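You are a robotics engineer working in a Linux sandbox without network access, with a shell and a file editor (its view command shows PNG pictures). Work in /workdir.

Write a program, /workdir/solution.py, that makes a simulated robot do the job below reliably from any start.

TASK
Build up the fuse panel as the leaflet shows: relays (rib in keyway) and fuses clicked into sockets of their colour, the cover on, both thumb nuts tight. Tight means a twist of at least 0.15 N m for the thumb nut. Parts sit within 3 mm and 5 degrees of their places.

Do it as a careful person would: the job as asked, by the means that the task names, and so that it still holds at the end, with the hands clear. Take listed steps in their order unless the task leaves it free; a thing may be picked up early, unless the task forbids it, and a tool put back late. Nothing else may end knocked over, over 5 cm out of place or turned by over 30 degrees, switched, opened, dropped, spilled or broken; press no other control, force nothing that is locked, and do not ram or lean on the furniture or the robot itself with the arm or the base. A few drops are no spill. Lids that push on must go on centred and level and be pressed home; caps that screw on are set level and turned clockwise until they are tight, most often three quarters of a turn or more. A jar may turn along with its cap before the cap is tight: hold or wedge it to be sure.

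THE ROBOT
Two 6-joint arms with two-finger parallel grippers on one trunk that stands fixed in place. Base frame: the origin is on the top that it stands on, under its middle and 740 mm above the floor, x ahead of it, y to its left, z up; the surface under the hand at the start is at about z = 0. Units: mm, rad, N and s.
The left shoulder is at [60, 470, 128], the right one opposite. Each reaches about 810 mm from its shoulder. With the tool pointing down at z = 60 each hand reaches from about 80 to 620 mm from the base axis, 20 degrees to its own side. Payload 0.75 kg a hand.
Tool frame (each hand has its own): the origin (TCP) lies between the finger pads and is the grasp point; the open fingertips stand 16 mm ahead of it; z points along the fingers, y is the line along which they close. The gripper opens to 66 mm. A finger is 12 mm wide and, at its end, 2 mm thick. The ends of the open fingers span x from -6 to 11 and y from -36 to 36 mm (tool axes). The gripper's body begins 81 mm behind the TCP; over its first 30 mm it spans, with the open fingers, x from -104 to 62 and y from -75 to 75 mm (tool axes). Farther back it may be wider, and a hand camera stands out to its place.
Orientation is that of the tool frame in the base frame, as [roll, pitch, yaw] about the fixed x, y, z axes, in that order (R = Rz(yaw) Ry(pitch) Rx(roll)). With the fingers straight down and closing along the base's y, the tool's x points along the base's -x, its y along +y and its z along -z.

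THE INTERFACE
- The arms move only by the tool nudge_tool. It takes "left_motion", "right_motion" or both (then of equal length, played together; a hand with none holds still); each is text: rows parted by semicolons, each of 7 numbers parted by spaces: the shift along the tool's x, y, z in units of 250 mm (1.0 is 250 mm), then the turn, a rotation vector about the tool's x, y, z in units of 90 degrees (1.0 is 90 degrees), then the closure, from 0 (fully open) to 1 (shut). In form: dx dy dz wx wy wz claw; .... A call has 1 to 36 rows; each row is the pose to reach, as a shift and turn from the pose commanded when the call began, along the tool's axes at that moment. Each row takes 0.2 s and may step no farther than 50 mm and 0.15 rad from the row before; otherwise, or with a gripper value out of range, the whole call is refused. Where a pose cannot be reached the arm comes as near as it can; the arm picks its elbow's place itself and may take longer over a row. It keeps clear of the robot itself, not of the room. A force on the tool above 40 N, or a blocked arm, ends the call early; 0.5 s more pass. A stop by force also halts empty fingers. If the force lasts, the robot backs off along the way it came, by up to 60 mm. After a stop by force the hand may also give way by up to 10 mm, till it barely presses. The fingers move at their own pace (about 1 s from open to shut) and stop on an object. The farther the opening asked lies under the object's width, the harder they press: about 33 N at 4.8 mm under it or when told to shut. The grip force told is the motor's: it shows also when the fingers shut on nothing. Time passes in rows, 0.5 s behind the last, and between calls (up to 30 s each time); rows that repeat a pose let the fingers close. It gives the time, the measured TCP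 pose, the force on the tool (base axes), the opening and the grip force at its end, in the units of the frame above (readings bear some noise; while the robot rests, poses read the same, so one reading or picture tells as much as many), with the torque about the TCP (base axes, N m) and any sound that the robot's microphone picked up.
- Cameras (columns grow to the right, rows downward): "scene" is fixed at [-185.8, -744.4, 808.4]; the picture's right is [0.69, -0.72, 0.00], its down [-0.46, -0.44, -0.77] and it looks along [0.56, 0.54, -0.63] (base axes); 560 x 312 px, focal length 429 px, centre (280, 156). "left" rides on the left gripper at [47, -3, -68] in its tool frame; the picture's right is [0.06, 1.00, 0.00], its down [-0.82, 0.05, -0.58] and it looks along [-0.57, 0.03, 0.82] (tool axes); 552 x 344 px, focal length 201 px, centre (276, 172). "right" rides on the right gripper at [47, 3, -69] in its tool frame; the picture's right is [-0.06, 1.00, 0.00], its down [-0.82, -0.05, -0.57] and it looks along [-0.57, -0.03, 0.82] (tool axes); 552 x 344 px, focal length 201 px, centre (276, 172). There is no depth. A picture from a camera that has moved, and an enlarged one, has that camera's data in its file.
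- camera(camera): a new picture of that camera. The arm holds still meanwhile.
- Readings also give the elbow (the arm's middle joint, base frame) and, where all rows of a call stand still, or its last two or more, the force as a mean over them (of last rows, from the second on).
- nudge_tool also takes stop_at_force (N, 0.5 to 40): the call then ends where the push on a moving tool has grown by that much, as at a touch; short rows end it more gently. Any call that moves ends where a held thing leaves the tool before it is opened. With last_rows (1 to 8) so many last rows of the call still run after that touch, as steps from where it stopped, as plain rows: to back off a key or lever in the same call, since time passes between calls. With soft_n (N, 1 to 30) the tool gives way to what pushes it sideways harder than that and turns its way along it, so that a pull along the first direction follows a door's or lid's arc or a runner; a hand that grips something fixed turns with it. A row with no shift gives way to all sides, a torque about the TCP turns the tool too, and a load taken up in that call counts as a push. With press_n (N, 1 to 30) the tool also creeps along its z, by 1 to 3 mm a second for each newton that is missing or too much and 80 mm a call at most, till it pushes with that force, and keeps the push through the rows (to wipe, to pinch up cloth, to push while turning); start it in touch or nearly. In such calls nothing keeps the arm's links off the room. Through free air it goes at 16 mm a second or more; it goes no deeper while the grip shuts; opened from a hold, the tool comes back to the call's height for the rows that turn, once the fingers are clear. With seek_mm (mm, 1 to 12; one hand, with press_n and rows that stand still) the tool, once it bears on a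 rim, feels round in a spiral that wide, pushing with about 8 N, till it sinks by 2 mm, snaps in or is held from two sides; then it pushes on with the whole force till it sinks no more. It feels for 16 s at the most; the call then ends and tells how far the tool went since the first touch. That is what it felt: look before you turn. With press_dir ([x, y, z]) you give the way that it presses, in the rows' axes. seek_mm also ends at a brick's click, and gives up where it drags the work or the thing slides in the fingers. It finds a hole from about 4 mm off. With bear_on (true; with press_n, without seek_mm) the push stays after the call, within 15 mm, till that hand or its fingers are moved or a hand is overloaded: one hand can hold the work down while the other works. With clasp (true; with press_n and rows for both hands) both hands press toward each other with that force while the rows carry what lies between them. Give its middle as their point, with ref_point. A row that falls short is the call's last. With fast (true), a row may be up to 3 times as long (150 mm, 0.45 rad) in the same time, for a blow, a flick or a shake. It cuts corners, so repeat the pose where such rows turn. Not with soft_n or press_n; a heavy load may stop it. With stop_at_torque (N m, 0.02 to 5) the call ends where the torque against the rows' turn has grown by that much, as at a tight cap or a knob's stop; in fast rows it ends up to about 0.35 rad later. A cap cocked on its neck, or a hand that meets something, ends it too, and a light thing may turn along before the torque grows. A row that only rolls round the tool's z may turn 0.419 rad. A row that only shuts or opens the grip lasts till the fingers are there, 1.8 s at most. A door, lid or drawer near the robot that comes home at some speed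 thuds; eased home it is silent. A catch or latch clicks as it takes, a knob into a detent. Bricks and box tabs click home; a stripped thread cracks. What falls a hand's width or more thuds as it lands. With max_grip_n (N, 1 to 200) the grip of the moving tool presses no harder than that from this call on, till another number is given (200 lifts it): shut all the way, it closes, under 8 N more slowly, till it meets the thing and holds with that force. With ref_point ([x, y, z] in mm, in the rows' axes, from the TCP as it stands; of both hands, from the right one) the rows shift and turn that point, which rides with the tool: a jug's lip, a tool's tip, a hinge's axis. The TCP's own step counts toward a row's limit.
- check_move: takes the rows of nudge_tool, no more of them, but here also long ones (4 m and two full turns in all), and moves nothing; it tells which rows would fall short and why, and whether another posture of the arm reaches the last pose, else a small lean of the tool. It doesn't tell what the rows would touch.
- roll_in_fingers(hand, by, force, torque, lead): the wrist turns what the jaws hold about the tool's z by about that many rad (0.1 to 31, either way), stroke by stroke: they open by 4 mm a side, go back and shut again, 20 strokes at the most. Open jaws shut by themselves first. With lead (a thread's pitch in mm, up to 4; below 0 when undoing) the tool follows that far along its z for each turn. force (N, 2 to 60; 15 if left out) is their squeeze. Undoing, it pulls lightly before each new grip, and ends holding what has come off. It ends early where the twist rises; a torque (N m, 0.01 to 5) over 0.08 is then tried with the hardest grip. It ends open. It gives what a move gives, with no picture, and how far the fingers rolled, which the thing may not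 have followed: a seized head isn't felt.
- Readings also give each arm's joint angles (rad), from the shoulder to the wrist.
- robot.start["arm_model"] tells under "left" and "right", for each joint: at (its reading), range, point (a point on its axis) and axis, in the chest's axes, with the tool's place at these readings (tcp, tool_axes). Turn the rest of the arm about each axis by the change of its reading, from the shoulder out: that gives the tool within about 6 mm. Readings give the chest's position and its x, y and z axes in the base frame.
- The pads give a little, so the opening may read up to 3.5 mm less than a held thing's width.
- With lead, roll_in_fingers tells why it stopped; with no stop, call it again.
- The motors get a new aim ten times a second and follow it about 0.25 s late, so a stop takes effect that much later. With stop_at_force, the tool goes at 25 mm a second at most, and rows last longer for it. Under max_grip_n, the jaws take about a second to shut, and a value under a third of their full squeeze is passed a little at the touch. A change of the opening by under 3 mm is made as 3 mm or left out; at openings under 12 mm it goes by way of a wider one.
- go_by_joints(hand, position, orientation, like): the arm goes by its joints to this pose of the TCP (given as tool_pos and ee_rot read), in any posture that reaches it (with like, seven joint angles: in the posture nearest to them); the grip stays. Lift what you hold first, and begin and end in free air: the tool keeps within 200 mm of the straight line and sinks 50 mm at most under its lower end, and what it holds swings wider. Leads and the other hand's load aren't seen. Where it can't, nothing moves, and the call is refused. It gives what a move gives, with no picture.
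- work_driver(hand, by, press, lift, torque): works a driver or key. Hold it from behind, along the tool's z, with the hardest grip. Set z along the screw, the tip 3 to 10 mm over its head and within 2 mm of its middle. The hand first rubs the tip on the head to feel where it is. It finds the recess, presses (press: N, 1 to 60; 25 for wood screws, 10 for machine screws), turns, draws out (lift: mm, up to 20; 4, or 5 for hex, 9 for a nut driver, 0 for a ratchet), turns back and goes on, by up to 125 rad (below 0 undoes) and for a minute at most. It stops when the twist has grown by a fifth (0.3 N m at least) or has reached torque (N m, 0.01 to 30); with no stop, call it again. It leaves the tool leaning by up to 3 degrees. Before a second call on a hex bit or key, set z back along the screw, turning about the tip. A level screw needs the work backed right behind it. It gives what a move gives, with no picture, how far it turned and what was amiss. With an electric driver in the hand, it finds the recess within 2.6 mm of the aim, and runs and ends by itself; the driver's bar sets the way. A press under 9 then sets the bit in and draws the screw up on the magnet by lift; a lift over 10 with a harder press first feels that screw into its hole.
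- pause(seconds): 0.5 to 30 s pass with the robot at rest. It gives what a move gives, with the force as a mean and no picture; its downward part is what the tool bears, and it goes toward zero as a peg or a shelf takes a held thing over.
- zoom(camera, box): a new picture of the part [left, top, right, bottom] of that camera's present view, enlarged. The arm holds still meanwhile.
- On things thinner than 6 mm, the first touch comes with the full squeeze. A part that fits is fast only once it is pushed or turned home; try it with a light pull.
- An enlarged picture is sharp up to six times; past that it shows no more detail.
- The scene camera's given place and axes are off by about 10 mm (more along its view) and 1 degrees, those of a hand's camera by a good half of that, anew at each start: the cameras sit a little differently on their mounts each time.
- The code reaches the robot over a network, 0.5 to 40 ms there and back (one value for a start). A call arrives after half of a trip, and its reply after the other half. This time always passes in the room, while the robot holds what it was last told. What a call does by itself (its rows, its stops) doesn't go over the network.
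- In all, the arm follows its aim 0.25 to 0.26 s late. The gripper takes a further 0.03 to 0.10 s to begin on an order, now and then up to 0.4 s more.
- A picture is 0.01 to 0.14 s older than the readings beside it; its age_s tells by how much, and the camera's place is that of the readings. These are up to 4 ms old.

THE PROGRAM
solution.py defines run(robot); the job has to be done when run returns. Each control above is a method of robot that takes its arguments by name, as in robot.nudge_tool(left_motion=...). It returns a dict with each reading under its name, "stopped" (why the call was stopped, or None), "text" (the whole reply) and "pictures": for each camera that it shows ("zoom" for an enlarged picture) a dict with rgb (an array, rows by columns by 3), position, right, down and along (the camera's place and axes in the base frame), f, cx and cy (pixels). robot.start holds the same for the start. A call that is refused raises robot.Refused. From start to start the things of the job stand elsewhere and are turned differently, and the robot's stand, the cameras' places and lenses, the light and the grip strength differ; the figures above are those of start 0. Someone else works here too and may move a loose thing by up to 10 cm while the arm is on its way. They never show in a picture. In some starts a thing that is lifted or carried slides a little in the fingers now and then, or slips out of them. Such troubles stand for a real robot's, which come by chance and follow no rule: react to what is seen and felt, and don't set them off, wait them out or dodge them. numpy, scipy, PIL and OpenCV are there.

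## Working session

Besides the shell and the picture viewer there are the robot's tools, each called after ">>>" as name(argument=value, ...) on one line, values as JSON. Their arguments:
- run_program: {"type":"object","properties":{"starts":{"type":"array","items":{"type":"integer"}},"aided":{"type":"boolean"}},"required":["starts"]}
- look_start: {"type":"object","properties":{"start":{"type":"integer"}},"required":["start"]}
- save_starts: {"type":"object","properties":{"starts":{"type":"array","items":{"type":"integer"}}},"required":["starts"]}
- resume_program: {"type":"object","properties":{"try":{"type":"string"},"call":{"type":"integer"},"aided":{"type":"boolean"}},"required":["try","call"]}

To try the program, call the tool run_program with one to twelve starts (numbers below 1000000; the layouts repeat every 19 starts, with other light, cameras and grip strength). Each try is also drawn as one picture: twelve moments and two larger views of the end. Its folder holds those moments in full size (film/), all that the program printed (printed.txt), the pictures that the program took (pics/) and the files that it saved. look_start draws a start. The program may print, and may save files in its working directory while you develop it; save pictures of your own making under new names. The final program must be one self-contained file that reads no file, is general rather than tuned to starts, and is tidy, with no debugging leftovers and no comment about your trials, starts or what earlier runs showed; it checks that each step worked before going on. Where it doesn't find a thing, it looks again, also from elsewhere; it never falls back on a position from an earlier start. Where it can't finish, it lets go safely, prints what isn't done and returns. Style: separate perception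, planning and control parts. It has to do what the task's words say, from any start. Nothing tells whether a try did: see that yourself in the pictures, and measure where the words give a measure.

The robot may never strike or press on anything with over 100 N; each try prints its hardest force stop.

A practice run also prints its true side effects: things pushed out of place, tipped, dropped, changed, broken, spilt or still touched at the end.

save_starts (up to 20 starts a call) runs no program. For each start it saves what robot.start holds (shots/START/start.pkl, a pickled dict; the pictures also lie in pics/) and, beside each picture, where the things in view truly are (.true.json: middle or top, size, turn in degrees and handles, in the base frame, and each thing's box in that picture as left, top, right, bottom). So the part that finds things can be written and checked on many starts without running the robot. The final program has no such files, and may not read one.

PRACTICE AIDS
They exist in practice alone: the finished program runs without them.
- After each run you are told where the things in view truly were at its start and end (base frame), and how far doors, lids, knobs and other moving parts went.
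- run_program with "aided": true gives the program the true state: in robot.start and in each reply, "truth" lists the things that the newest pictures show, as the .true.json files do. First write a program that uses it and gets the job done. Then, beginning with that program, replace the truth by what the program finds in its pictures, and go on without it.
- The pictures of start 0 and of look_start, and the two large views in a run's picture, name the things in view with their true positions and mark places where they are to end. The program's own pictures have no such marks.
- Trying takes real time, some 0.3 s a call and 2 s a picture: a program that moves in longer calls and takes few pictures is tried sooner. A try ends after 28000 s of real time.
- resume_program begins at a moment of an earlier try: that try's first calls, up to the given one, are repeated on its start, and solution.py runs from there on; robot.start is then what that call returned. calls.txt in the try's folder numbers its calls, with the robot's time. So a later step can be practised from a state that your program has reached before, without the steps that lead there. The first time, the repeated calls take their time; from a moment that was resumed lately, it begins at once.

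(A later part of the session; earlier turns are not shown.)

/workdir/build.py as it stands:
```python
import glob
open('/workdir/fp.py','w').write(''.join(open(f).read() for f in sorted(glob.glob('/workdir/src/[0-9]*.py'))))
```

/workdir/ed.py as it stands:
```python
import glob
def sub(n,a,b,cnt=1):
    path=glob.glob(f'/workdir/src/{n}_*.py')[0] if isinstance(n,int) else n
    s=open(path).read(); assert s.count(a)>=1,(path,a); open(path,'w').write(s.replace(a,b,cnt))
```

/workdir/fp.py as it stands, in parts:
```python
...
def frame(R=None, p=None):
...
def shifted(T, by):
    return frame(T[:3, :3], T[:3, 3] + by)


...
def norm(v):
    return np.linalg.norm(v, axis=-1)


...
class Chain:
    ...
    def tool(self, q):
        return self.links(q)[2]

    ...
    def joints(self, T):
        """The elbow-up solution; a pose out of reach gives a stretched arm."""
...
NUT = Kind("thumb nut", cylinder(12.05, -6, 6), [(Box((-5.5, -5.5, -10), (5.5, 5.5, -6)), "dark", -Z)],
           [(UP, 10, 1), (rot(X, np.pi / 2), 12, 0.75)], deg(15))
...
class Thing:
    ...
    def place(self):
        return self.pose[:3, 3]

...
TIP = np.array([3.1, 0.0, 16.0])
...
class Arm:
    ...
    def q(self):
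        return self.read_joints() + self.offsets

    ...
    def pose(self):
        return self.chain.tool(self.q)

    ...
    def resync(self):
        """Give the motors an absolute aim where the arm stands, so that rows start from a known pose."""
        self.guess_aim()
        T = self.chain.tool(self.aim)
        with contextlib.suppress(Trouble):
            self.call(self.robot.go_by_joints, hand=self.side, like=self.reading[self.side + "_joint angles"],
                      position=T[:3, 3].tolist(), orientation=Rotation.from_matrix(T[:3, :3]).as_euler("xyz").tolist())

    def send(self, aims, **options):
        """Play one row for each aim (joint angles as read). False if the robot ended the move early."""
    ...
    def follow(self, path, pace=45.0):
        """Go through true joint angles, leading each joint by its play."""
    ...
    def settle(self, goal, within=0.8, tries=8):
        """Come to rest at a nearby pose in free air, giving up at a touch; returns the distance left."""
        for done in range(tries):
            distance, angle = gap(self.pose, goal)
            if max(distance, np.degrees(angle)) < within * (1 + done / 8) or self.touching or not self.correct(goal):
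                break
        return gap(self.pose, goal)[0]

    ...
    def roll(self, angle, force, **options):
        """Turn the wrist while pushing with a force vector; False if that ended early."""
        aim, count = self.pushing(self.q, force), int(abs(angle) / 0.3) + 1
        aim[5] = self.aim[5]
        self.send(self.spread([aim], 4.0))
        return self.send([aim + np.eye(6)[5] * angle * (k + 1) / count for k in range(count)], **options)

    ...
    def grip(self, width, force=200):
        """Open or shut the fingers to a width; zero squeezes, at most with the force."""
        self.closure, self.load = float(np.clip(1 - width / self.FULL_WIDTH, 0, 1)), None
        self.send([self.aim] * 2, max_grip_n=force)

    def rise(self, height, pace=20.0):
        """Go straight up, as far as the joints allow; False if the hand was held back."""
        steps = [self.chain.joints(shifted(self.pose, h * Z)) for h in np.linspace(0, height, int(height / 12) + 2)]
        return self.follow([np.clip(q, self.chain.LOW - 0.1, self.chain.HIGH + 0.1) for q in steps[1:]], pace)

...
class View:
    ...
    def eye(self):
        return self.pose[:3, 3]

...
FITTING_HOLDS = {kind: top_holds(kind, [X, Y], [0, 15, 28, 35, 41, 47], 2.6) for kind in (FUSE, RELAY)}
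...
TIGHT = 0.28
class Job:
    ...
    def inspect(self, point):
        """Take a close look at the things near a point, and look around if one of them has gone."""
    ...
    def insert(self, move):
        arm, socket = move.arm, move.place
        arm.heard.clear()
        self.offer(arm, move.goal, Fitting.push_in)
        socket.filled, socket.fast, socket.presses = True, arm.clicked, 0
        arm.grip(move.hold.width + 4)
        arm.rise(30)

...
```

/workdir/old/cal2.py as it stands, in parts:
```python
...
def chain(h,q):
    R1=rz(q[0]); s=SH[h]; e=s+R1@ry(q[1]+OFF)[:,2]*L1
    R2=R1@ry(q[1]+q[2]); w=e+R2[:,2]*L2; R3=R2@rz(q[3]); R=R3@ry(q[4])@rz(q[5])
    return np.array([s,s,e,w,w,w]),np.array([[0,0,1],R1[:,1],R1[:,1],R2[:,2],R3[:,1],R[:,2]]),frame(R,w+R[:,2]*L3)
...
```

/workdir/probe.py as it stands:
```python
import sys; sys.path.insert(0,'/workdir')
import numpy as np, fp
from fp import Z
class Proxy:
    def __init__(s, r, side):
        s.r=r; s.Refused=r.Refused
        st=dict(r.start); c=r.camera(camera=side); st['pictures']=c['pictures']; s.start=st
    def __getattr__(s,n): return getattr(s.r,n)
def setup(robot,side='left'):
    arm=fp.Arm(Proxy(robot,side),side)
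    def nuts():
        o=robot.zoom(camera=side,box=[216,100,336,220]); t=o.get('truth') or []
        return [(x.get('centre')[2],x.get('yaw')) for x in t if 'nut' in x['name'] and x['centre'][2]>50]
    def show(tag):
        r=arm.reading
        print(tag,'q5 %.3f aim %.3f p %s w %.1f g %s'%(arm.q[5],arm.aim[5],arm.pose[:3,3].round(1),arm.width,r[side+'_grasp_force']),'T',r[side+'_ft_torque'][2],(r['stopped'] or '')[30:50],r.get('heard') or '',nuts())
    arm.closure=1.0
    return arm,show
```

>>> resume_program(try="058_start312", call=1520, aided=true)

```text
start 312: the program ran to its end; ended at 2278 s after 200 calls; force stops 0; side effects: aux nut is still touched; picture: runs/061_start312/film.png
truly, at the start (base frame, mm): panel cover middle [386.0, -476.0, 29.0], turned 42.0 degrees; blue relay middle [514.0, 384.0, 14.0], turned 47.0 degrees; white relay middle [425.0, 107.0, 14.0], turned -133.0 degrees; purple relay middle [220.0, 406.0, 14.0], turned -149.0 degrees; white relay middle [311.0, 385.0, 14.0], turned -26.0 degrees; blue relay middle [69.0, 68.0, 14.0], turned 89.0 degrees; green blade fuse middle [395.0, 180.0, 5.0], turned -180.0 degrees; yellow blade fuse middle [285.0, 446.0, 5.0], turned -156.0 degrees; red blade fuse middle [122.0, -120.0, 5.0], turned 33.0 degrees; yellow blade fuse middle [441.0, 233.0, 5.0], turned 144.0 degrees; orange blade fuse middle [523.0, 204.0, 5.0], turned 126.0 degrees; blue blade fuse middle [522.0, 282.0, 5.0], turned 47.0 degrees; orange blade fuse middle [445.0, 16.0, 5.0], turned -156.0 degrees; blue blade fuse middle [414.0, 267.0, 5.0], turned 163.0 degrees; yellow blade fuse middle [440.0, -177.0, 5.0], turned 82.0 degrees; green blade fuse middle [299.0, 124.0, 6.0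], turned -69.0 degrees
truly, at the end (base frame, mm): panel cover middle [275.0, -51.0, 59.0], turned 90.0 degrees; blue relay middle [314.0, 39.0, 41.0], turned -90.0 degrees; yellow blade fuse middle [264.0, 5.0, 39.0], turned 90.0 degrees; orange blade fuse middle [226.0, 43.0, 39.0], turned 90.0 degrees; green blade fuse middle [264.0, 43.0, 39.0], turned 90.0 degrees; thumb nut middle [137.0, -257.0, 8.0], turned 179.0 degrees; thumb nut middle [275.0, 74.0, 77.0], turned -127.0 degrees; fuse carrier middle [295.0, 205.0, 10.0], turned -90.0 degrees; relay carrier middle [330.0, 325.0, 10.0], turned -90.0 degrees; leaflet middle [593.0, -86.0, 133.0], turned -93.0 degrees
0 1 4 5 5 9 6 5 8 11 8 8 7 8 14 12 8 15 16 12 16 19
test q5 -2.238 aim -2.214 p [271.1  69.3  94.6] w 22.4 g 27.2 T 0.19   [(77.0, -102.0)]
roll False q5 -2.044 aim -2.044 p [267.6  65.1  95.5] w 21.9 g 12.9 T -0.12 the torque grew by t  [(77.0, -105.0)]
0 -2 -3 1 3 4 5 9 13 11 15 15 16 2 8 3 -6 -4 3 0 -2 3
test q5 -1.723 aim -1.714 p [261.2  63.4  95.6] w 15.4 g 26.5 T 0.03   [(77.0, -104.0)]
roll False q5 -2.060 aim -2.060 p [270.6  68.9  93.1] w 22.7 g 12.0 T -0.12 the torque grew by t  [(77.0, -112.0)]
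11 16 23 32 24 29 31 28 28 31 34 34 34 38 34 32 34 35 34 35 33 31
test q5 -1.767 aim -1.730 p [269.9  68.7  93. ] w 22.7 g 28.0 T 0.31   [(77.0, -120.0)]
roll False q5 -2.393 aim -2.393 p [271.1  69.2  94.6] w 23.2 g 13.3 T 0.0 the torque grew by t  [(77.0, -121.0)]
14 25 28 32 32 37 35 32 41 37 36 30 36 36 35 33 34 30 29 29 28 13
test q5 -2.087 aim -2.063 p [269.5  66.9  94.4] w 22.4 g 27.4 T 0.13   [(77.0, -124.0)]
roll False q5 -2.317 aim -2.317 p [272.1  71.3  93.3] w 23.0 g 12.7 T -0.03 the torque grew by t  [(77.0, -124.0)]
18 21 31 33 31 34 33 35 31 31 28 33 29 29 31 30 28 29 26 24 20 23
test q5 -2.016 aim -1.987 p [273.   71.2  93.8] w 23.0 g 27.8 T 0.23   [(77.0, -128.0)]
roll False q5 -2.212 aim -2.212 p [268.7  65.4  94.3] w 22.4 g 11.1 T -0.15 the torque grew by t  [(77.0, -128.0)]
1 8 13 -2 -6 7 4 7 2 3 8 10 16 9 15 9 10 9 -5 -5 -9 -3
test q5 -1.887 aim -1.882 p [262.5  62.5  95. ] w 16.2 g 24.0 T -0.03   [(77.0, -127.0)]
```

```bash
cd /workdir && PYTHONPATH=. python3 - <<'EOF'
from ed import sub
sub(3,'''    def withstands(self, torque):
        """Whether a nut between the fingers bears that much clockwise twist, once it has been turned on with it."""
        self.resync()
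        self.grip(0)
        for _ in range(22):
            self.send([self.aim + np.eye(6)[5] * 0.015])
            if self.width > 4 and abs(self.reading[self.side + "_ft_torque"][2]) > torque:
                return True
        return False
''','''    def regrip(self, q, force=200):
        """Let go of a nut on its stud, and take it again at other joint angles; False if it is not there."""
        self.grip(38)
        self.follow([np.r_[q[:5], self.q[5]]], 8)
        self.roll(q[5] - self.q[5], 0 * Z)
        self.settle(self.chain.tool(q))
        self.grip(0, force)
        return self.width > 15

    def withstands(self, torque):
        """Whether a nut between the fingers bears that much clockwise twist, once it has been turned on with it."""
        twists = [0.0, 0.0]
        while len(twists) < 28 and self.width > 15:
            self.send([self.aim + np.eye(6)[5] * 0.025])
            twists.append(self.reading[self.side + "_ft_torque"][2])
            if np.mean(twists[-3:]) > torque:
                return True
        return False
''')
sub(8,'''        wound_back = np.r_[arm.chain.joints(nut.pose @ FITTING_HOLDS[NUT][0].tool)[:5], -arm.STROKE / 2]
        for _ in range(14):
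            arm.grip(38)
            arm.roll(wound_back[5] - arm.q[5], 0 * Z)
            arm.settle(arm.chain.tool(wound_back))
            arm.grip(0, 15)
            place.filled = arm.width > 15
            place.fast = place.filled and not arm.roll(arm.STROKE, -4 * Z, stop_at_torque=0.1) and arm.withstands(TIGHT)
            if place.fast or not place.filled:
                break
''','''        over_stud = arm.chain.joints(nut.pose @ FITTING_HOLDS[NUT][0].tool)[:5]
        for stroke in range(14):
            place.filled = arm.regrip(np.r_[over_stud, -arm.STROKE / 2], 15)
            if place.filled and not arm.roll(arm.STROKE, -4 * Z, stop_at_torque=0.1):
                arm.resync()
                # The hard twist needs the middle of the pads; each try takes the nut from another side.
                centred = arm.chain.tool(np.r_[over_stud, stroke % 4 - 2]) @ frame(p=-TIP[0] * X)
                place.fast = arm.regrip(arm.chain.joints(centred)) and arm.withstands(TIGHT)
            if place.fast or not place.filled:
                break
''')
sub(8,'TIGHT = 0.28','TIGHT = 0.25')
EOF
python3 build.py; sed -n 1,12p src/8_job.py
cat > solution.py <<'EOF'
import sys; sys.path.insert(0,'/workdir')
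from probe import *
from fp import frame,TIP,X,shifted
def run(robot):
    arm,show=setup(robot)
    T0=arm.pose; log=[]
    call=arm.call
    def c(control,**a):
        call(control,**a); log.append(arm.reading['left_ft_torque'][2])
    arm.call=c
    k=0
    for err in [(0,0),(0,0),(0,0),(0,0),(3,0),(3,0),(-3,0),(-3,0),(0,3),(0,3),(0,-3),(0,-3),(-2,-2),(-2,-2)]:
        over=arm.chain.joints(shifted(T0,np.r_[err,0]))[:5]
        f=arm.regrip(np.r_[over,-arm.STROKE/2],15)
        ok=f and arm.roll(arm.STROKE,-4*Z,stop_at_torque=0.1); show('%s filled %s roll %s'%(err,f,ok))
        arm.resync()
        g=arm.regrip(arm.chain.joints(arm.chain.tool(np.r_[over,k%4-2])@frame(p=-TIP[0]*X))); log.clear()
        w=g and arm.withstands(0.25); show('   '+' '.join('%d'%round(100*t) for t in log)+' -> %s %s'%(g,w)); k+=1
    arm.grip(38); arm.rise(42)
EOF
```

```text
# ======================================================================================
# The job
# ======================================================================================

SURVEY_TARGETS = np.array([(110, 20), (330, 60), (550, 130), (590, 400), (340, 480), (330, 270), (120, 250),
                           (110, -200), (330, -200), (520, -170), (560, -480), (330, -480)])
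MOST_ACTIONS, MOST_TROUBLES = 220, 45
TIGHT = 0.25
```

>>> resume_program(try="058_start312", call=1520, aided=true)

```text
start 312: the program ran to its end; ended at 2464 s after 378 calls; force stops 2, the hardest at 53 N; side effects: none; picture: runs/062_start312/film.png
truly, at the start (base frame, mm): panel cover middle [386.0, -476.0, 29.0], turned 42.0 degrees; blue relay middle [514.0, 384.0, 14.0], turned 47.0 degrees; white relay middle [425.0, 107.0, 14.0], turned -133.0 degrees; purple relay middle [220.0, 406.0, 14.0], turned -149.0 degrees; white relay middle [311.0, 385.0, 14.0], turned -26.0 degrees; blue relay middle [69.0, 68.0, 14.0], turned 89.0 degrees; green blade fuse middle [395.0, 180.0, 5.0], turned -180.0 degrees; yellow blade fuse middle [285.0, 446.0, 5.0], turned -156.0 degrees; red blade fuse middle [122.0, -120.0, 5.0], turned 33.0 degrees; yellow blade fuse middle [441.0, 233.0, 5.0], turned 144.0 degrees; orange blade fuse middle [523.0, 204.0, 5.0], turned 126.0 degrees; blue blade fuse middle [522.0, 282.0, 5.0], turned 47.0 degrees; orange blade fuse middle [445.0, 16.0, 5.0], turned -156.0 degrees; blue blade fuse middle [414.0, 267.0, 5.0], turned 163.0 degrees; yellow blade fuse middle [440.0, -177.0, 5.0], turned 82.0 degrees; green blade fuse middle [299.0, 124.0, 6.0], turned -69.0 degrees
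truly, at the end (base frame, mm): panel cover middle [275.0, -51.0, 59.0], turned 90.0 degrees; blue relay middle [314.0, 39.0, 41.0], turned -90.0 degrees; purple relay middle [314.0, -50.0, 42.0], turned -90.0 degrees; white relay middle [314.0, -6.0, 41.0], turned -90.0 degrees; yellow blade fuse middle [264.0, 5.0, 39.0], turned 90.0 degrees; orange blade fuse middle [226.0, 43.0, 39.0], turned 90.0 degrees; green blade fuse middle [264.0, 43.0, 39.0], turned 90.0 degrees; thumb nut middle [137.0, -257.0, 8.0], turned 179.0 degrees; thumb nut middle [275.0, 74.0, 77.0], turned -121.0 degrees; fuse carrier middle [295.0, 205.0, 10.0], turned -90.0 degrees; relay carrier middle [330.0, 325.0, 10.0], turned -90.0 degrees; leaflet middle [593.0, -86.0, 133.0], turned -93.0 degrees
m -2.471 p [269.7  64.2  94.5] w 22.4 g 12.3 T -0.21 the torque grew by t  [(77.0, -117.0)]
   11 15 22 25 29 -> True True q5 -1.903 aim -1.870 p [274.2  72.4  95.5] w 22.4 g 28.3 T 0.29   [(77.0, -117.0)]
(3, 0) filled True roll False q5 -2.471 aim -2.471 p [269.4  64.   94.5] w 22.4 g 12.0 T -0.19 the torque grew by t  [(77.0, -117.0)]
   14 20 25 25 25 33 -> True True q5 -0.890 aim -0.841 p [277.3  67.9  95.3] w 22.4 g 28.0 T 0.33   [(77.0, -118.0)]
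(-3, 0) filled True roll False q5 -2.475 aim -2.475 p [270.6  67.8  96.1] w 23.0 g 13.4 T -0.1 the torque grew by t  [(77.0, -119.0)]
   18 14 11 12 17 17 22 26 28 -> True True q5 0.196 aim 0.226 p [271.2  68.6  93.6] w 22.4 g 27.9 T 0.28   [(77.0, -119.0)]
(-3, 0) filled True roll False q5 -2.434 aim -2.434 p [271.6  70.8  96.2] w 23.0 g 13.1 T -0.05 the torque grew by t  [(77.0, -119.0)]
   16 14 11 8 8 15 14 19 23 26 31 -> True True q5 1.235 aim 1.278 p [268.6  67.3  94.2] w 22.4 g 28.1 T 0.31   [(77.0, -120.0)]
(0, 3) filled True roll False q5 -2.403 aim -2.403 p [272.8  75.   94.8] w 23.0 g 12.6 T -0.06 the torque grew by t  [(77.0, -120.0)]
   11 16 19 19 25 27 32 -> True True q5 -1.864 aim -1.819 p [276.1  74.2  95.9] w 22.4 g 28.3 T 0.32   [(77.0, -120.0)]
(0, 3) filled True roll False q5 -2.388 aim -2.388 p [272.4  73.7  94.6] w 23.0 g 13.0 T -0.03 the torque grew by t  [(77.0, -120.0)]
   9 15 15 20 23 24 27 37 -> True True q5 -0.836 aim -0.790 p [271.2  69.3  94.2] w 22.4 g 28.2 T 0.37   [(77.0, -121.0)]
(0, -3) filled True roll False q5 -2.435 aim -2.435 p [269.2  62.4  93.9] w 21.3 g 10.9 T -0.03 the torque grew by t  [(77.0, -120.0)]
   -1 -> True False q5 -0.174 aim -0.164 p [254.2  77.3  95.8] w 0.0 g 22.3 T -0.01   [(77.0, -120.0)]
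(0, -3) filled True roll False q5 -2.399 aim -2.399 p [268.2  61.6  93.4] w 20.2 g 13.0 T -0.11 the torque grew by t  [(77.0, -120.0)]
   19 24 18 11 13 19 20 26 26 28 -> True True q5 1.217 aim 1.252 p [264.8  62.8  94.3] w 22.4 g 27.9 T 0.28   [(77.0, -120.0)]
(-2, -2) filled True roll False q5 -2.434 aim -2.434 p [270.5  66.7  95.7] w 22.7 g 13.7 T -0.09 the torque grew by t  [(77.0, -120.0)]
   15 17 23 26 31 -> True True q5 -1.899 aim -1.864 p [271.9  70.   95.2] w 22.4 g 28.1 T 0.31   [(77.0, -120.0)]
(-2, -2) filled True roll False q5 -2.404 aim -2.404 p [269.2  64.3  95. ] w 22.4 g 12.1 T -0.17 the torque grew by t  [(77.0, -120.0)]
   15 12 17 18 19 25 23 27 33 -> True True q5 -0.811 aim -0.773 p [274.6  68.1  95.7] w 22.4 g 28.1 T 0.33   [(77.0, -121.0)]
```

```bash
cd /workdir && head -10 runs/062_start312/printed.txt | cut -c1-220; grep -n -v "nudge_tool$" runs/062_start312/calls.txt | tail -50 | grep -v "zoom$" | cut -c1-200
```

```text
(0, 0) filled True roll False q5 -2.160 aim -2.160 p [270.5  68.1  96. ] w 22.7 g 14.6 T -0.14 the torque grew by t  [(77.0, -110.0)]
   20 26 32 -> True True q5 -1.959 aim -1.918 p [272.9  71.7  94.5] w 22.7 g 28.3 T 0.32   [(77.0, -112.0)]
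(0, 0) filled True roll False q5 -2.519 aim -2.519 p [271.4  69.1  93.9] w 23.0 g 13.8 T -0.12 the torque grew by t  [(77.0, -116.0)]
   18 21 23 26 27 -> True True q5 -0.905 aim -0.864 p [275.1  68.6  94.7] w 22.4 g 27.9 T 0.27   [(77.0, -116.0)]
(0, 0) filled True roll False q5 -2.495 aim -2.495 p [270.9  67.6  93.8] w 22.7 g 13.3 T -0.07 the torque grew by t  [(77.0, -116.0)]
   7 13 21 18 28 26 32 -> True True q5 0.134 aim 0.175 p [272.   66.7  94. ] w 22.4 g 28.2 T 0.32   [(77.0, -117.0)]
(0, 0) filled True roll False q5 -2.497 aim -2.497 p [271.6  70.1  93.9] w 23.0 g 13.3 T -0.14 the torque grew by t  [(77.0, -117.0)]
   12 20 13 15 20 21 22 26 29 -> True True q5 1.182 aim 1.221 p [267.9  65.7  94.8] w 22.4 g 27.8 T 0.29   [(77.0, -117.0)]
(3, 0) filled True roll False q5 -2.471 aim -2.471 p [269.7  64.2  94.5] w 22.4 g 12.3 T -0.21 the torque grew by t  [(77.0, -117.0)]
   11 15 22 25 29 -> True True q5 -1.903 aim -1.870 p [274.2  72.4  95.5] w 22.4 g 28.3 T 0.29   [(77.0, -117.0)]
1409:1409 1973.7 s go_by_joints
1489:1489 2097.9 s go_by_joints
1520:1520 2125.2 s go_by_joints
1521:1521 2125.3 s camera
1535:1535 2136.9 s go_by_joints
1558:1558 2155.6 s go_by_joints
1582:1582 2177.0 s go_by_joints
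1608:1608 2201.2 s go_by_joints
1634:1634 2226.8 s go_by_joints
1661:1661 2249.4 s go_by_joints
1688:1688 2273.2 s go_by_joints
1720:1720 2302.5 s go_by_joints
1753:1753 2334.1 s go_by_joints
1776:1776 2353.3 s go_by_joints
1804:1804 2377.4 s go_by_joints
1824:1824 2398.5 s go_by_joints
1854:1854 2426.9 s go_by_joints
1877:1877 2446.2 s go_by_joints
```

```bash
cd /workdir && cat > solution.py <<'EOF'
import sys,inspect; sys.path.insert(0,'/workdir')
from probe import *
from fp import frame,TIP,X,shifted
def run(robot):
    arm,show=setup(robot)
    T0=arm.pose; log=[]; verbose=[False]
    call=arm.call
    def c(control,**a):
        call(control,**a); log.append(arm.reading['left_ft_torque'][2])
        if verbose[0] or np.linalg.norm(arm.force)>15:
            print('      ',[f.function for f in inspect.stack()[1:5]],arm.pose[:3,3].round(1),'q5 %.2f w %.1f'%(arm.q[5],arm.width),arm.force,(arm.reading['stopped'] or '')[:120])
    arm.call=c
    for err,k in [((0,0),0),((0,0),1),((0,-3),2),((0,-3),2)]:
        verbose[0]=err!=(0,0)
        over=arm.chain.joints(shifted(T0,np.r_[err,0]))[:5]
        f=arm.regrip(np.r_[over,-arm.STROKE/2],15)
        ok=f and arm.roll(arm.STROKE,-4*Z,stop_at_torque=0.1); show('%s filled %s roll %s'%(err,f,ok))
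        arm.resync()
        g=arm.regrip(arm.chain.joints(arm.chain.tool(np.r_[over,k%4-2])@frame(p=-TIP[0]*X))); log.clear(); verbose[0]=False
        w=g and arm.withstands(0.25); show('   '+' '.join('%d'%round(100*t) for t in log)+' -> %s %s'%(g,w)); k+=1
    arm.grip(38); arm.rise(42)
EOF
```

```text
(no output)
```

>>> resume_program(try="058_start312", call=1520, aided=true)

```text
start 312: the program ran to its end; ended at 2221 s after 105 calls; force stops 2, the hardest at 53 N; side effects: none; picture: runs/063_start312/film.png
truly, at the start (base frame, mm): panel cover middle [386.0, -476.0, 29.0], turned 42.0 degrees; blue relay middle [514.0, 384.0, 14.0], turned 47.0 degrees; white relay middle [425.0, 107.0, 14.0], turned -133.0 degrees; purple relay middle [220.0, 406.0, 14.0], turned -149.0 degrees; white relay middle [311.0, 385.0, 14.0], turned -26.0 degrees; blue relay middle [69.0, 68.0, 14.0], turned 89.0 degrees; green blade fuse middle [395.0, 180.0, 5.0], turned -180.0 degrees; yellow blade fuse middle [285.0, 446.0, 5.0], turned -156.0 degrees; red blade fuse middle [122.0, -120.0, 5.0], turned 33.0 degrees; yellow blade fuse middle [441.0, 233.0, 5.0], turned 144.0 degrees; orange blade fuse middle [523.0, 204.0, 5.0], turned 126.0 degrees; blue blade fuse middle [522.0, 282.0, 5.0], turned 47.0 degrees; orange blade fuse middle [445.0, 16.0, 5.0], turned -156.0 degrees; blue blade fuse middle [414.0, 267.0, 5.0], turned 163.0 degrees; yellow blade fuse middle [440.0, -177.0, 5.0], turned 82.0 degrees; green blade fuse middle [299.0, 124.0, 6.0], turned -69.0 degrees
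truly, at the end (base frame, mm): panel cover middle [275.0, -51.0, 59.0], turned 90.0 degrees; blue relay middle [314.0, 39.0, 41.0], turned -90.0 degrees; purple relay middle [314.0, -50.0, 42.0], turned -90.0 degrees; white relay middle [314.0, -6.0, 41.0], turned -90.0 degrees; yellow blade fuse middle [264.0, 5.0, 39.0], turned 90.0 degrees; orange blade fuse middle [226.0, 43.0, 39.0], turned 90.0 degrees; green blade fuse middle [264.0, 43.0, 39.0], turned 90.0 degrees; thumb nut middle [137.0, -257.0, 8.0], turned 179.0 degrees; thumb nut middle [275.0, 74.0, 77.0], turned -116.0 degrees; fuse carrier middle [295.0, 205.0, 10.0], turned -90.0 degrees; relay carrier middle [330.0, 325.0, 10.0], turned -90.0 degrees; leaflet middle [593.0, -86.0, 133.0], turned -93.0 degrees
regrip', 'run'] [248.2  71.   95.8] q5 -0.20 w 38.1 [-1.1  1.3  0.1] 
       ['send', 'roll', 'regrip', 'run'] [240.1  64.1  97.2] q5 -2.46 w 38.1 [-1.9 -5.5 -0.3] 
       ['send', 'correct', 'settle', 'regrip'] [251.6  58.9  98.5] q5 -2.54 w 37.3 [-6.  -0.5  1.9] 
       ['send', 'correct', 'settle', 'regrip'] [279.1  70.8  94.1] q5 -2.55 w 38.6 [-1.8 -1.1  4. ] 
       ['send', 'correct', 'settle', 'regrip'] [272.   67.   93.8] q5 -2.56 w 38.1 [ 1.6 -1.2 -1. ] 
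       ['send', 'correct', 'settle', 'regrip'] [270.1  66.2  93.8] q5 -2.56 w 38.1 [ 1.1 -0.6 -0.2] 
       ['send', 'correct', 'settle', 'regrip'] [270.1  66.2  93.8] q5 -2.55 w 38.1 [ 0.7 -0.7 -0.2] 
       ['send', 'correct', 'settle', 'regrip'] [270.  65.  94.] q5 -2.55 w 38.1 [ 0.3 -3.1  0.5] 
       ['send', 'correct', 'settle', 'regrip'] [270.6  65.3  94. ] q5 -2.55 w 38.1 [ 0.8 -0.5 -1. ] 
       ['send', 'grip', 'regrip', 'run'] [270.5  65.5  94.3] q5 -2.55 w 22.7 [-0.9 -1.3 -2.6] 
       ['send', 'roll', 'run', '<module>'] [270.5  65.4  94.2] q5 -2.55 w 22.7 [1.4 1.2 7.2] 
       ['send', 'roll', 'run', '<module>'] [268.3  60.9  94.7] q5 -2.44 w 19.7 [ 0.5 -5.9  0.2] stopped in row 2 (left hand): the torque grew by the amount asked; the commanded pose is now the measured one
(0, -3) filled True roll False q5 -2.443 aim -2.443 p [268.3  60.9  94.7] w 19.7 g 12.3 T -0.07 the torque grew by t  [(77.0, -115.0)]
       ['resync', 'run', '<module>', '_run_code'] [268.3  60.8  94.8] q5 -2.44 w 19.4 [ 0.  -1.   2.1] 
       ['send', 'grip', 'regrip', 'run'] [268.4  60.5  94.8] q5 -2.44 w 38.3 [ 0.7 -1.5 -0.7] 
       ['send', 'follow', 'regrip', 'run'] [273.2  62.8  95.4] q5 -2.44 w 38.3 [-1.8  3.1 -1.1] 
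       ['send', 'roll', 'regrip', 'run'] [273.5  62.1  96. ] q5 -2.44 w 38.3 [ 0.  -0.6  0.7] 
       ['send', 'roll', 'regrip', 'run'] [271.4  62.6  94.8] q5 -0.00 w 38.3 [-1.5  2.5 -0.5] 
       ['send', 'correct', 'settle', 'regrip'] [272.8  62.5  95.1] q5 0.00 w 38.3 [-0.8  1.3 -0.7] 
       ['send', 'correct', 'settle', 'regrip'] [273.2  64.5  93.3] q5 -0.00 w 38.3 [ 0.9 -1.8  0.6] 
       ['send', 'correct', 'settle', 'regrip'] [272.6  65.6  93.7] q5 0.00 w 38.3 [-0.4  1.4 -0.5] 
       ['send', 'correct', 'settle', 'regrip'] [272.   64.   94.3] q5 -0.00 w 38.3 [-0.8  1.1 -1.3] 
       ['send', 'grip', 'regrip', 'run'] [273.6  63.9  94.3] q5 -0.00 w 22.4 [-0.5  0.3 -0.3] 
   13 13 15 17 23 25 36 -> True True q5 0.134 aim 0.174 p [273.1  62.8  94.8] w 22.4 g 27.6 T 0.36   [(77.0, -116.0)]
```

```bash
cd /workdir && sed -n '5,45p' runs/063_start312/printed.txt | cut -c1-260
```

```text
       ['send', 'grip', 'regrip', 'run'] [273.9  68.4  95.4] q5 -0.90 w 38.3 [ 1.5 -3.2 -0.8] 
       ['send', 'follow', 'regrip', 'run'] [271.2  66.3  95.5] q5 -0.90 w 38.3 [-1.5  2.9 -0.1] 
       ['send', 'roll', 'regrip', 'run'] [271.3  66.   95.7] q5 -0.90 w 38.3 [ 0.8 -1.1  0.6] 
       ['send', 'roll', 'regrip', 'run'] [271.3  65.5  95.6] q5 -2.54 w 38.3 [-0.5  1.1 -0.8] 
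       ['send', 'correct', 'settle', 'regrip'] [270.7  67.1  95.4] q5 -2.55 w 38.3 [-1.1  3.4 -0.6] 
       ['send', 'correct', 'settle', 'regrip'] [271.3  67.5  94.7] q5 -2.55 w 38.3 [-0.6  2.1 -0.2] 
       ['send', 'correct', 'settle', 'regrip'] [271.5  67.1  94.1] q5 -2.55 w 38.3 [-0.5  1.8  0. ] 
       ['send', 'grip', 'regrip', 'run'] [270.5  65.6  93.8] q5 -2.55 w 22.7 [ 0.6 -1.2  1.5] 
       ['send', 'roll', 'run', '<module>'] [270.5  65.6  93.8] q5 -2.55 w 22.7 [-0.6  0.   2.6] 
       ['send', 'roll', 'run', '<module>'] [268.5  61.   93.7] q5 -2.45 w 19.7 [ 0.6 -6.1 -5.3] stopped in row 2 (left hand): the torque grew by the amount asked; the commanded pose is now the measured one
(0, -3) filled True roll False q5 -2.453 aim -2.453 p [268.5  61.   93.7] w 19.7 g 13.0 T -0.08 the torque grew by t  [(77.0, -115.0)]
       ['resync', 'run', '<module>', '_run_code'] [268.7  60.7  94. ] q5 -2.46 w 19.7 [ 0.1 -0.4 -4. ] 
       ['send', 'grip', 'regrip', 'run'] [268.6  60.3  94. ] q5 -2.45 w 37.8 [ 0.7 -1.   0.2] 
       ['send', 'follow', 'regrip', 'run'] [273.1  62.5  94.5] q5 -2.45 w 37.8 [-1.8  3.8 -0.3] 
       ['send', 'roll', 'regrip', 'run'] [273.6  61.6  95.1] q5 -2.45 w 37.8 [ 0.  -0.4  0.7] 
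       ['send', 'roll', 'regrip', 'run'] [245.8  68.3  95.6] q5 -0.38 w 37.8 [-1.5  3.4  0. ] stopped in row 9 (left hand): the force on the tool passed its limit at 53 N (the readings are from after the stop); the
       ['send', 'correct', 'settle', 'regrip'] [245.2  69.7  96. ] q5 -0.23 w 37.8 [-20.9  29.5  16.3] 
       ['send', 'grip', 'regrip', 'run'] [248.7  72.2  95.8] q5 -0.22 w 31.1 [ 1.  -3.   0.5] stopped in row 1 (left hand): the force on the tool passed its limit at 47 N (the readings are from after the stop); the
   3 -> True False q5 -0.201 aim -0.197 p [248.   71.8  95.8] w 0.0 g 22.0 T 0.03   [(77.0, -115.0)]
       ['send', 'grip', 'regrip', 'run'] [247.8  72.2  95.9] q5 -0.20 w 38.1 [-0.4  1.7 -1.2] 
       ['send', 'follow', 'regrip', 'run'] [248.8  70.7  95.6] q5 -0.26 w 38.1 [-21.   27.   17.6] 
       ['send', 'roll', 'regrip', 'run'] [248.2  71.   95.8] q5 -0.20 w 38.1 [-1.1  1.3  0.1] 
       ['send', 'roll', 'regrip', 'run'] [240.1  64.1  97.2] q5 -2.46 w 38.1 [-1.9 -5.5 -0.3] 
       ['send', 'correct', 'settle', 'regrip'] [251.6  58.9  98.5] q5 -2.54 w 37.3 [-6.  -0.5  1.9] 
       ['send', 'correct', 'settle', 'regrip'] [279.1  70.8  94.1] q5 -2.55 w 38.6 [-1.8 -1.1  4. ] 
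       ['send', 'correct', 'settle', 'regrip'] [272.   67.   93.8] q5 -2.56 w 38.1 [ 1.6 -1.2 -1. ] 
       ['send', 'correct', 'settle', 'regrip'] [270.1  66.2  93.8] q5 -2.56 w 38.1 [ 1.1 -0.6 -0.2] 
       ['send', 'correct', 'settle', 'regrip'] [270.1  66.2  93.8] q5 -2.55 w 38.1 [ 0.7 -0.7 -0.2] 
       ['send', 'correct', 'settle', 'regrip'] [270.  65.  94.] q5 -2.55 w 38.1 [ 0.3 -3.1  0.5] 
       ['send', 'correct', 'settle', 'regrip'] [270.6  65.3  94. ] q5 -2.55 w 38.1 [ 0.8 -0.5 -1. ] 
       ['send', 'grip', 'regrip', 'run'] [270.5  65.5  94.3] q5 -2.55 w 22.7 [-0.9 -1.3 -2.6] 
       ['send', 'roll', 'run', '<module>'] [270.5  65.4  94.2] q5 -2.55 w 22.7 [1.4 1.2 7.2] 
       ['send', 'roll', 'run', '<module>'] [268.3  60.9  94.7] q5 -2.44 w 19.7 [ 0.5 -5.9  0.2] stopped in row 2 (left hand): the torque grew by the amount asked; the commanded pose is now the measured one
(0, -3) filled True roll False q5 -2.443 aim -2.443 p [268.3  60.9  94.7] w 19.7 g 12.3 T -0.07 the torque grew by t  [(77.0, -115.0)]
       ['resync', 'run', '<module>', '_run_code'] [268.3  60.8  94.8] q5 -2.44 w 19.4 [ 0.  -1.   2.1] 
       ['send', 'grip', 'regrip', 'run'] [268.4  60.5  94.8] q5 -2.44 w 38.3 [ 0.7 -1.5 -0.7] 
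       ['send', 'follow', 'regrip', 'run'] [273.2  62.8  95.4] q5 -2.44 w 38.3 [-1.8  3.1 -1.1] 
       ['send', 'roll', 'regrip', 'run'] [273.5  62.1  96. ] q5 -2.44 w 38.3 [ 0.  -0.6  0.7] 
       ['send', 'roll', 'regrip', 'run'] [271.4  62.6  94.8] q5 -0.00 w 38.3 [-1.5  2.5 -0.5] 
       ['send', 'correct', 'settle', 'regrip'] [272.8  62.5  95.1] q5 0.00 w 38.3 [-0.8  1.3 -0.7] 
       ['send', 'correct', 'settle', 'regrip'] [273.2  64.5  93.3] q5 -0.00 w 38.3 [ 0.9 -1.8  0.6] 
```

```bash
cd /workdir && PYTHONPATH=. python3 - <<'EOF'
from ed import sub
sub(3,'''    def regrip(self, q, force=200):
        """Let go of a nut on its stud, and take it again at other joint angles; False if it is not there."""
        self.grip(38)
        self.follow([np.r_[q[:5], self.q[5]]], 8)
        self.roll(q[5] - self.q[5], 0 * Z)
        self.settle(self.chain.tool(q))
''','''    def regrip(self, q, force=200, aside=0.0):
        """Let go of a nut on its stud, roll the wrist round it to q, and take it again; False if it is not there.

        The pads meet it `aside` of the wrist's axis.
        """
        self.grip(50)
        self.follow([np.r_[q[:5], self.q[5]]], 8)
        self.roll(q[5] - self.q[5], 0 * Z)
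        self.settle(self.chain.tool(q) @ frame(p=-aside * X))
''')
sub(8,'''                centred = arm.chain.tool(np.r_[over_stud, stroke % 4 - 2]) @ frame(p=-TIP[0] * X)
                place.fast = arm.regrip(arm.chain.joints(centred)) and arm.withstands(TIGHT)
''','''                place.fast = arm.regrip(np.r_[over_stud, stroke % 4 - 2], aside=TIP[0]) and arm.withstands(TIGHT)
''')
EOF
python3 build.py
cat > solution.py <<'EOF'
import sys,inspect; sys.path.insert(0,'/workdir')
from probe import *
from fp import frame,TIP,X,shifted
def run(robot):
    arm,show=setup(robot)
    T0=arm.pose; log=[]
    call=arm.call
    def c(control,**a):
        call(control,**a); log.append(arm.reading['left_ft_torque'][2])
        if np.linalg.norm(arm.force)>15:
            print('      ',[f.function for f in inspect.stack()[1:5]],arm.pose[:3,3].round(1),'q5 %.2f w %.1f'%(arm.q[5],arm.width),arm.force,(arm.reading['stopped'] or '')[:120])
    arm.call=c
    for err,k in [((0,0),0),((0,-3),2),((0,-3),1),((3,0),0),((3,0),3),((-3,0),3),((-3,0),1),((0,3),2),((0,3),3),((-3,-3),2),((3,3),3),((3,-3),2)]:
        over=arm.chain.joints(shifted(T0,np.r_[err,0]))[:5]
        f=arm.regrip(np.r_[over,-arm.STROKE/2],15); w1=arm.width
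        ok=f and arm.roll(arm.STROKE,-4*Z,stop_at_torque=0.1); w2=arm.width
        arm.resync()
        g=arm.regrip(np.r_[over,k%4-2],aside=TIP[0]); log.clear()
        w=g and arm.withstands(0.25); print(err,k,f,w1,ok,w2,' '.join('%d'%round(100*t) for t in log),'->',g,w,arm.width)
    show('end')
    arm.grip(38); arm.rise(42)
EOF
```

```text
(no output)
```

>>> resume_program(try="058_start312", call=1520, aided=true)

```text
start 312: the program ran to its end; ended at 2464 s after 341 calls; force stops 0; side effects: none; picture: runs/064_start312/film.png
truly, at the start (base frame, mm): panel cover middle [386.0, -476.0, 29.0], turned 42.0 degrees; blue relay middle [514.0, 384.0, 14.0], turned 47.0 degrees; white relay middle [425.0, 107.0, 14.0], turned -133.0 degrees; purple relay middle [220.0, 406.0, 14.0], turned -149.0 degrees; white relay middle [311.0, 385.0, 14.0], turned -26.0 degrees; blue relay middle [69.0, 68.0, 14.0], turned 89.0 degrees; green blade fuse middle [395.0, 180.0, 5.0], turned -180.0 degrees; yellow blade fuse middle [285.0, 446.0, 5.0], turned -156.0 degrees; red blade fuse middle [122.0, -120.0, 5.0], turned 33.0 degrees; yellow blade fuse middle [441.0, 233.0, 5.0], turned 144.0 degrees; orange blade fuse middle [523.0, 204.0, 5.0], turned 126.0 degrees; blue blade fuse middle [522.0, 282.0, 5.0], turned 47.0 degrees; orange blade fuse middle [445.0, 16.0, 5.0], turned -156.0 degrees; blue blade fuse middle [414.0, 267.0, 5.0], turned 163.0 degrees; yellow blade fuse middle [440.0, -177.0, 5.0], turned 82.0 degrees; green blade fuse middle [299.0, 124.0, 6.0], turned -69.0 degrees
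truly, at the end (base frame, mm): panel cover middle [275.0, -51.0, 59.0], turned 90.0 degrees; blue relay middle [314.0, 39.0, 41.0], turned -90.0 degrees; purple relay middle [314.0, -50.0, 42.0], turned -90.0 degrees; white relay middle [314.0, -6.0, 41.0], turned -90.0 degrees; yellow blade fuse middle [264.0, 5.0, 39.0], turned 90.0 degrees; orange blade fuse middle [226.0, 43.0, 39.0], turned 90.0 degrees; green blade fuse middle [264.0, 43.0, 39.0], turned 90.0 degrees; thumb nut middle [137.0, -257.0, 8.0], turned 179.0 degrees; thumb nut middle [275.0, 74.0, 77.0], turned -120.0 degrees; fuse carrier middle [295.0, 205.0, 10.0], turned -90.0 degrees; relay carrier middle [330.0, 325.0, 10.0], turned -90.0 degrees; leaflet middle [593.0, -86.0, 133.0], turned -93.0 degrees
(0, 0) 0 True 22.7 False 22.7 18 25 25 24 22 29 26 -> True True 23.0
(0, -3) 2 True 22.1 False 0.0 14 22 28 25 30 -> True True 22.4
(0, -3) 1 True 22.7 False 22.1 17 24 29 29 -> True True 22.4
(3, 0) 0 True 22.7 False 22.7 16 28 32 -> True True 22.4
(3, 0) 3 True 22.7 False 22.7 10 15 13 9 11 13 19 22 28 29 -> True True 22.4
(-3, 0) 3 True 22.7 False 23.0 6 8 18 10 11 15 21 24 31 -> True True 22.4
(-3, 0) 1 True 22.7 False 22.7 12 14 24 22 25 32 -> True True 22.4
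(0, 3) 2 True 22.7 False 22.7 13 12 10 15 10 27 22 33 -> True True 22.4
(0, 3) 3 True 22.7 False 23.2 18 18 16 17 16 4 17 17 22 23 27 26 -> True True 22.4
(-3, -3) 2 True 22.7 False 20.5 16 15 14 10 13 16 19 25 33 -> True True 22.4
(3, 3) 3 True 23.0 False 23.0 13 11 6 10 13 17 18 29 26 22 -> True True 22.4
(3, -3) 2 True 22.7 False 20.8 16 24 18 13 20 19 26 26 30 -> True True 22.4
end q5 0.188 aim 0.227 p [272.8  61.9  94.5] w 22.4 g 27.8 T 0.3   [(77.0, -120.0)]
```

```bash
cd /workdir && cp fp.py solution.py && cp fp.py old/fp_ctx14a.py && python3 -c "import ast;ast.parse(open('solution.py').read())" && diff old/fp_ctx14_tested12.py solution.py; grep -n "open(\|pickle\|/workdir\|truth" solution.py
```

```text
630a631,642
>     def regrip(self, q, force=200, aside=0.0):
>         """Let go of a nut on its stud, roll the wrist round it to q, and take it again; False if it is not there.
> 
>         The pads meet it `aside` of the wrist's axis.
>         """
>         self.grip(50)
>         self.follow([np.r_[q[:5], self.q[5]]], 8)
>         self.roll(q[5] - self.q[5], 0 * Z)
>         self.settle(self.chain.tool(q) @ frame(p=-aside * X))
>         self.grip(0, force)
>         return self.width > 15
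> 
633,637c645,649
<         self.resync()
<         self.grip(0)
<         for _ in range(22):
<             self.send([self.aim + np.eye(6)[5] * 0.015])
<             if self.width > 4 and abs(self.reading[self.side + "_ft_torque"][2]) > torque:
---
>         twists = [0.0, 0.0]
>         while len(twists) < 28 and self.width > 15:
>             self.send([self.aim + np.eye(6)[5] * 0.025])
>             twists.append(self.reading[self.side + "_ft_torque"][2])
>             if np.mean(twists[-3:]) > torque:
2253c2265
< TIGHT = 0.28
---
> TIGHT = 0.25
2640,2647c2652,2658
<         wound_back = np.r_[arm.chain.joints(nut.pose @ FITTING_HOLDS[NUT][0].tool)[:5], -arm.STROKE / 2]
<         for _ in range(14):
<             arm.grip(38)
<             arm.roll(wound_back[5] - arm.q[5], 0 * Z)
<             arm.settle(arm.chain.tool(wound_back))
<             arm.grip(0, 15)
<             place.filled = arm.width > 15
<             place.fast = place.filled and not arm.roll(arm.STROKE, -4 * Z, stop_at_torque=0.1) and arm.withstands(TIGHT)
---
>         over_stud = arm.chain.joints(nut.pose @ FITTING_HOLDS[NUT][0].tool)[:5]
>         for stroke in range(14):
>             place.filled = arm.regrip(np.r_[over_stud, -arm.STROKE / 2], 15)
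>             if place.filled and not arm.roll(arm.STROKE, -4 * Z, stop_at_torque=0.1):
>                 arm.resync()
>                 # The hard twist needs the middle of the pads; each try takes the nut from another side.
>                 place.fast = arm.regrip(np.r_[over_stud, stroke % 4 - 2], aside=TIP[0]) and arm.withstands(TIGHT)
2196:    def into_the_open(self, away_from=None):
2218:            return self.into_the_open() or self.ready_to_tip()
2219:        return easier(self.into_the_open(), self.ready_to_tip)
2560:                if move := self.planner(other).into_the_open(away_from=thing.place):
```

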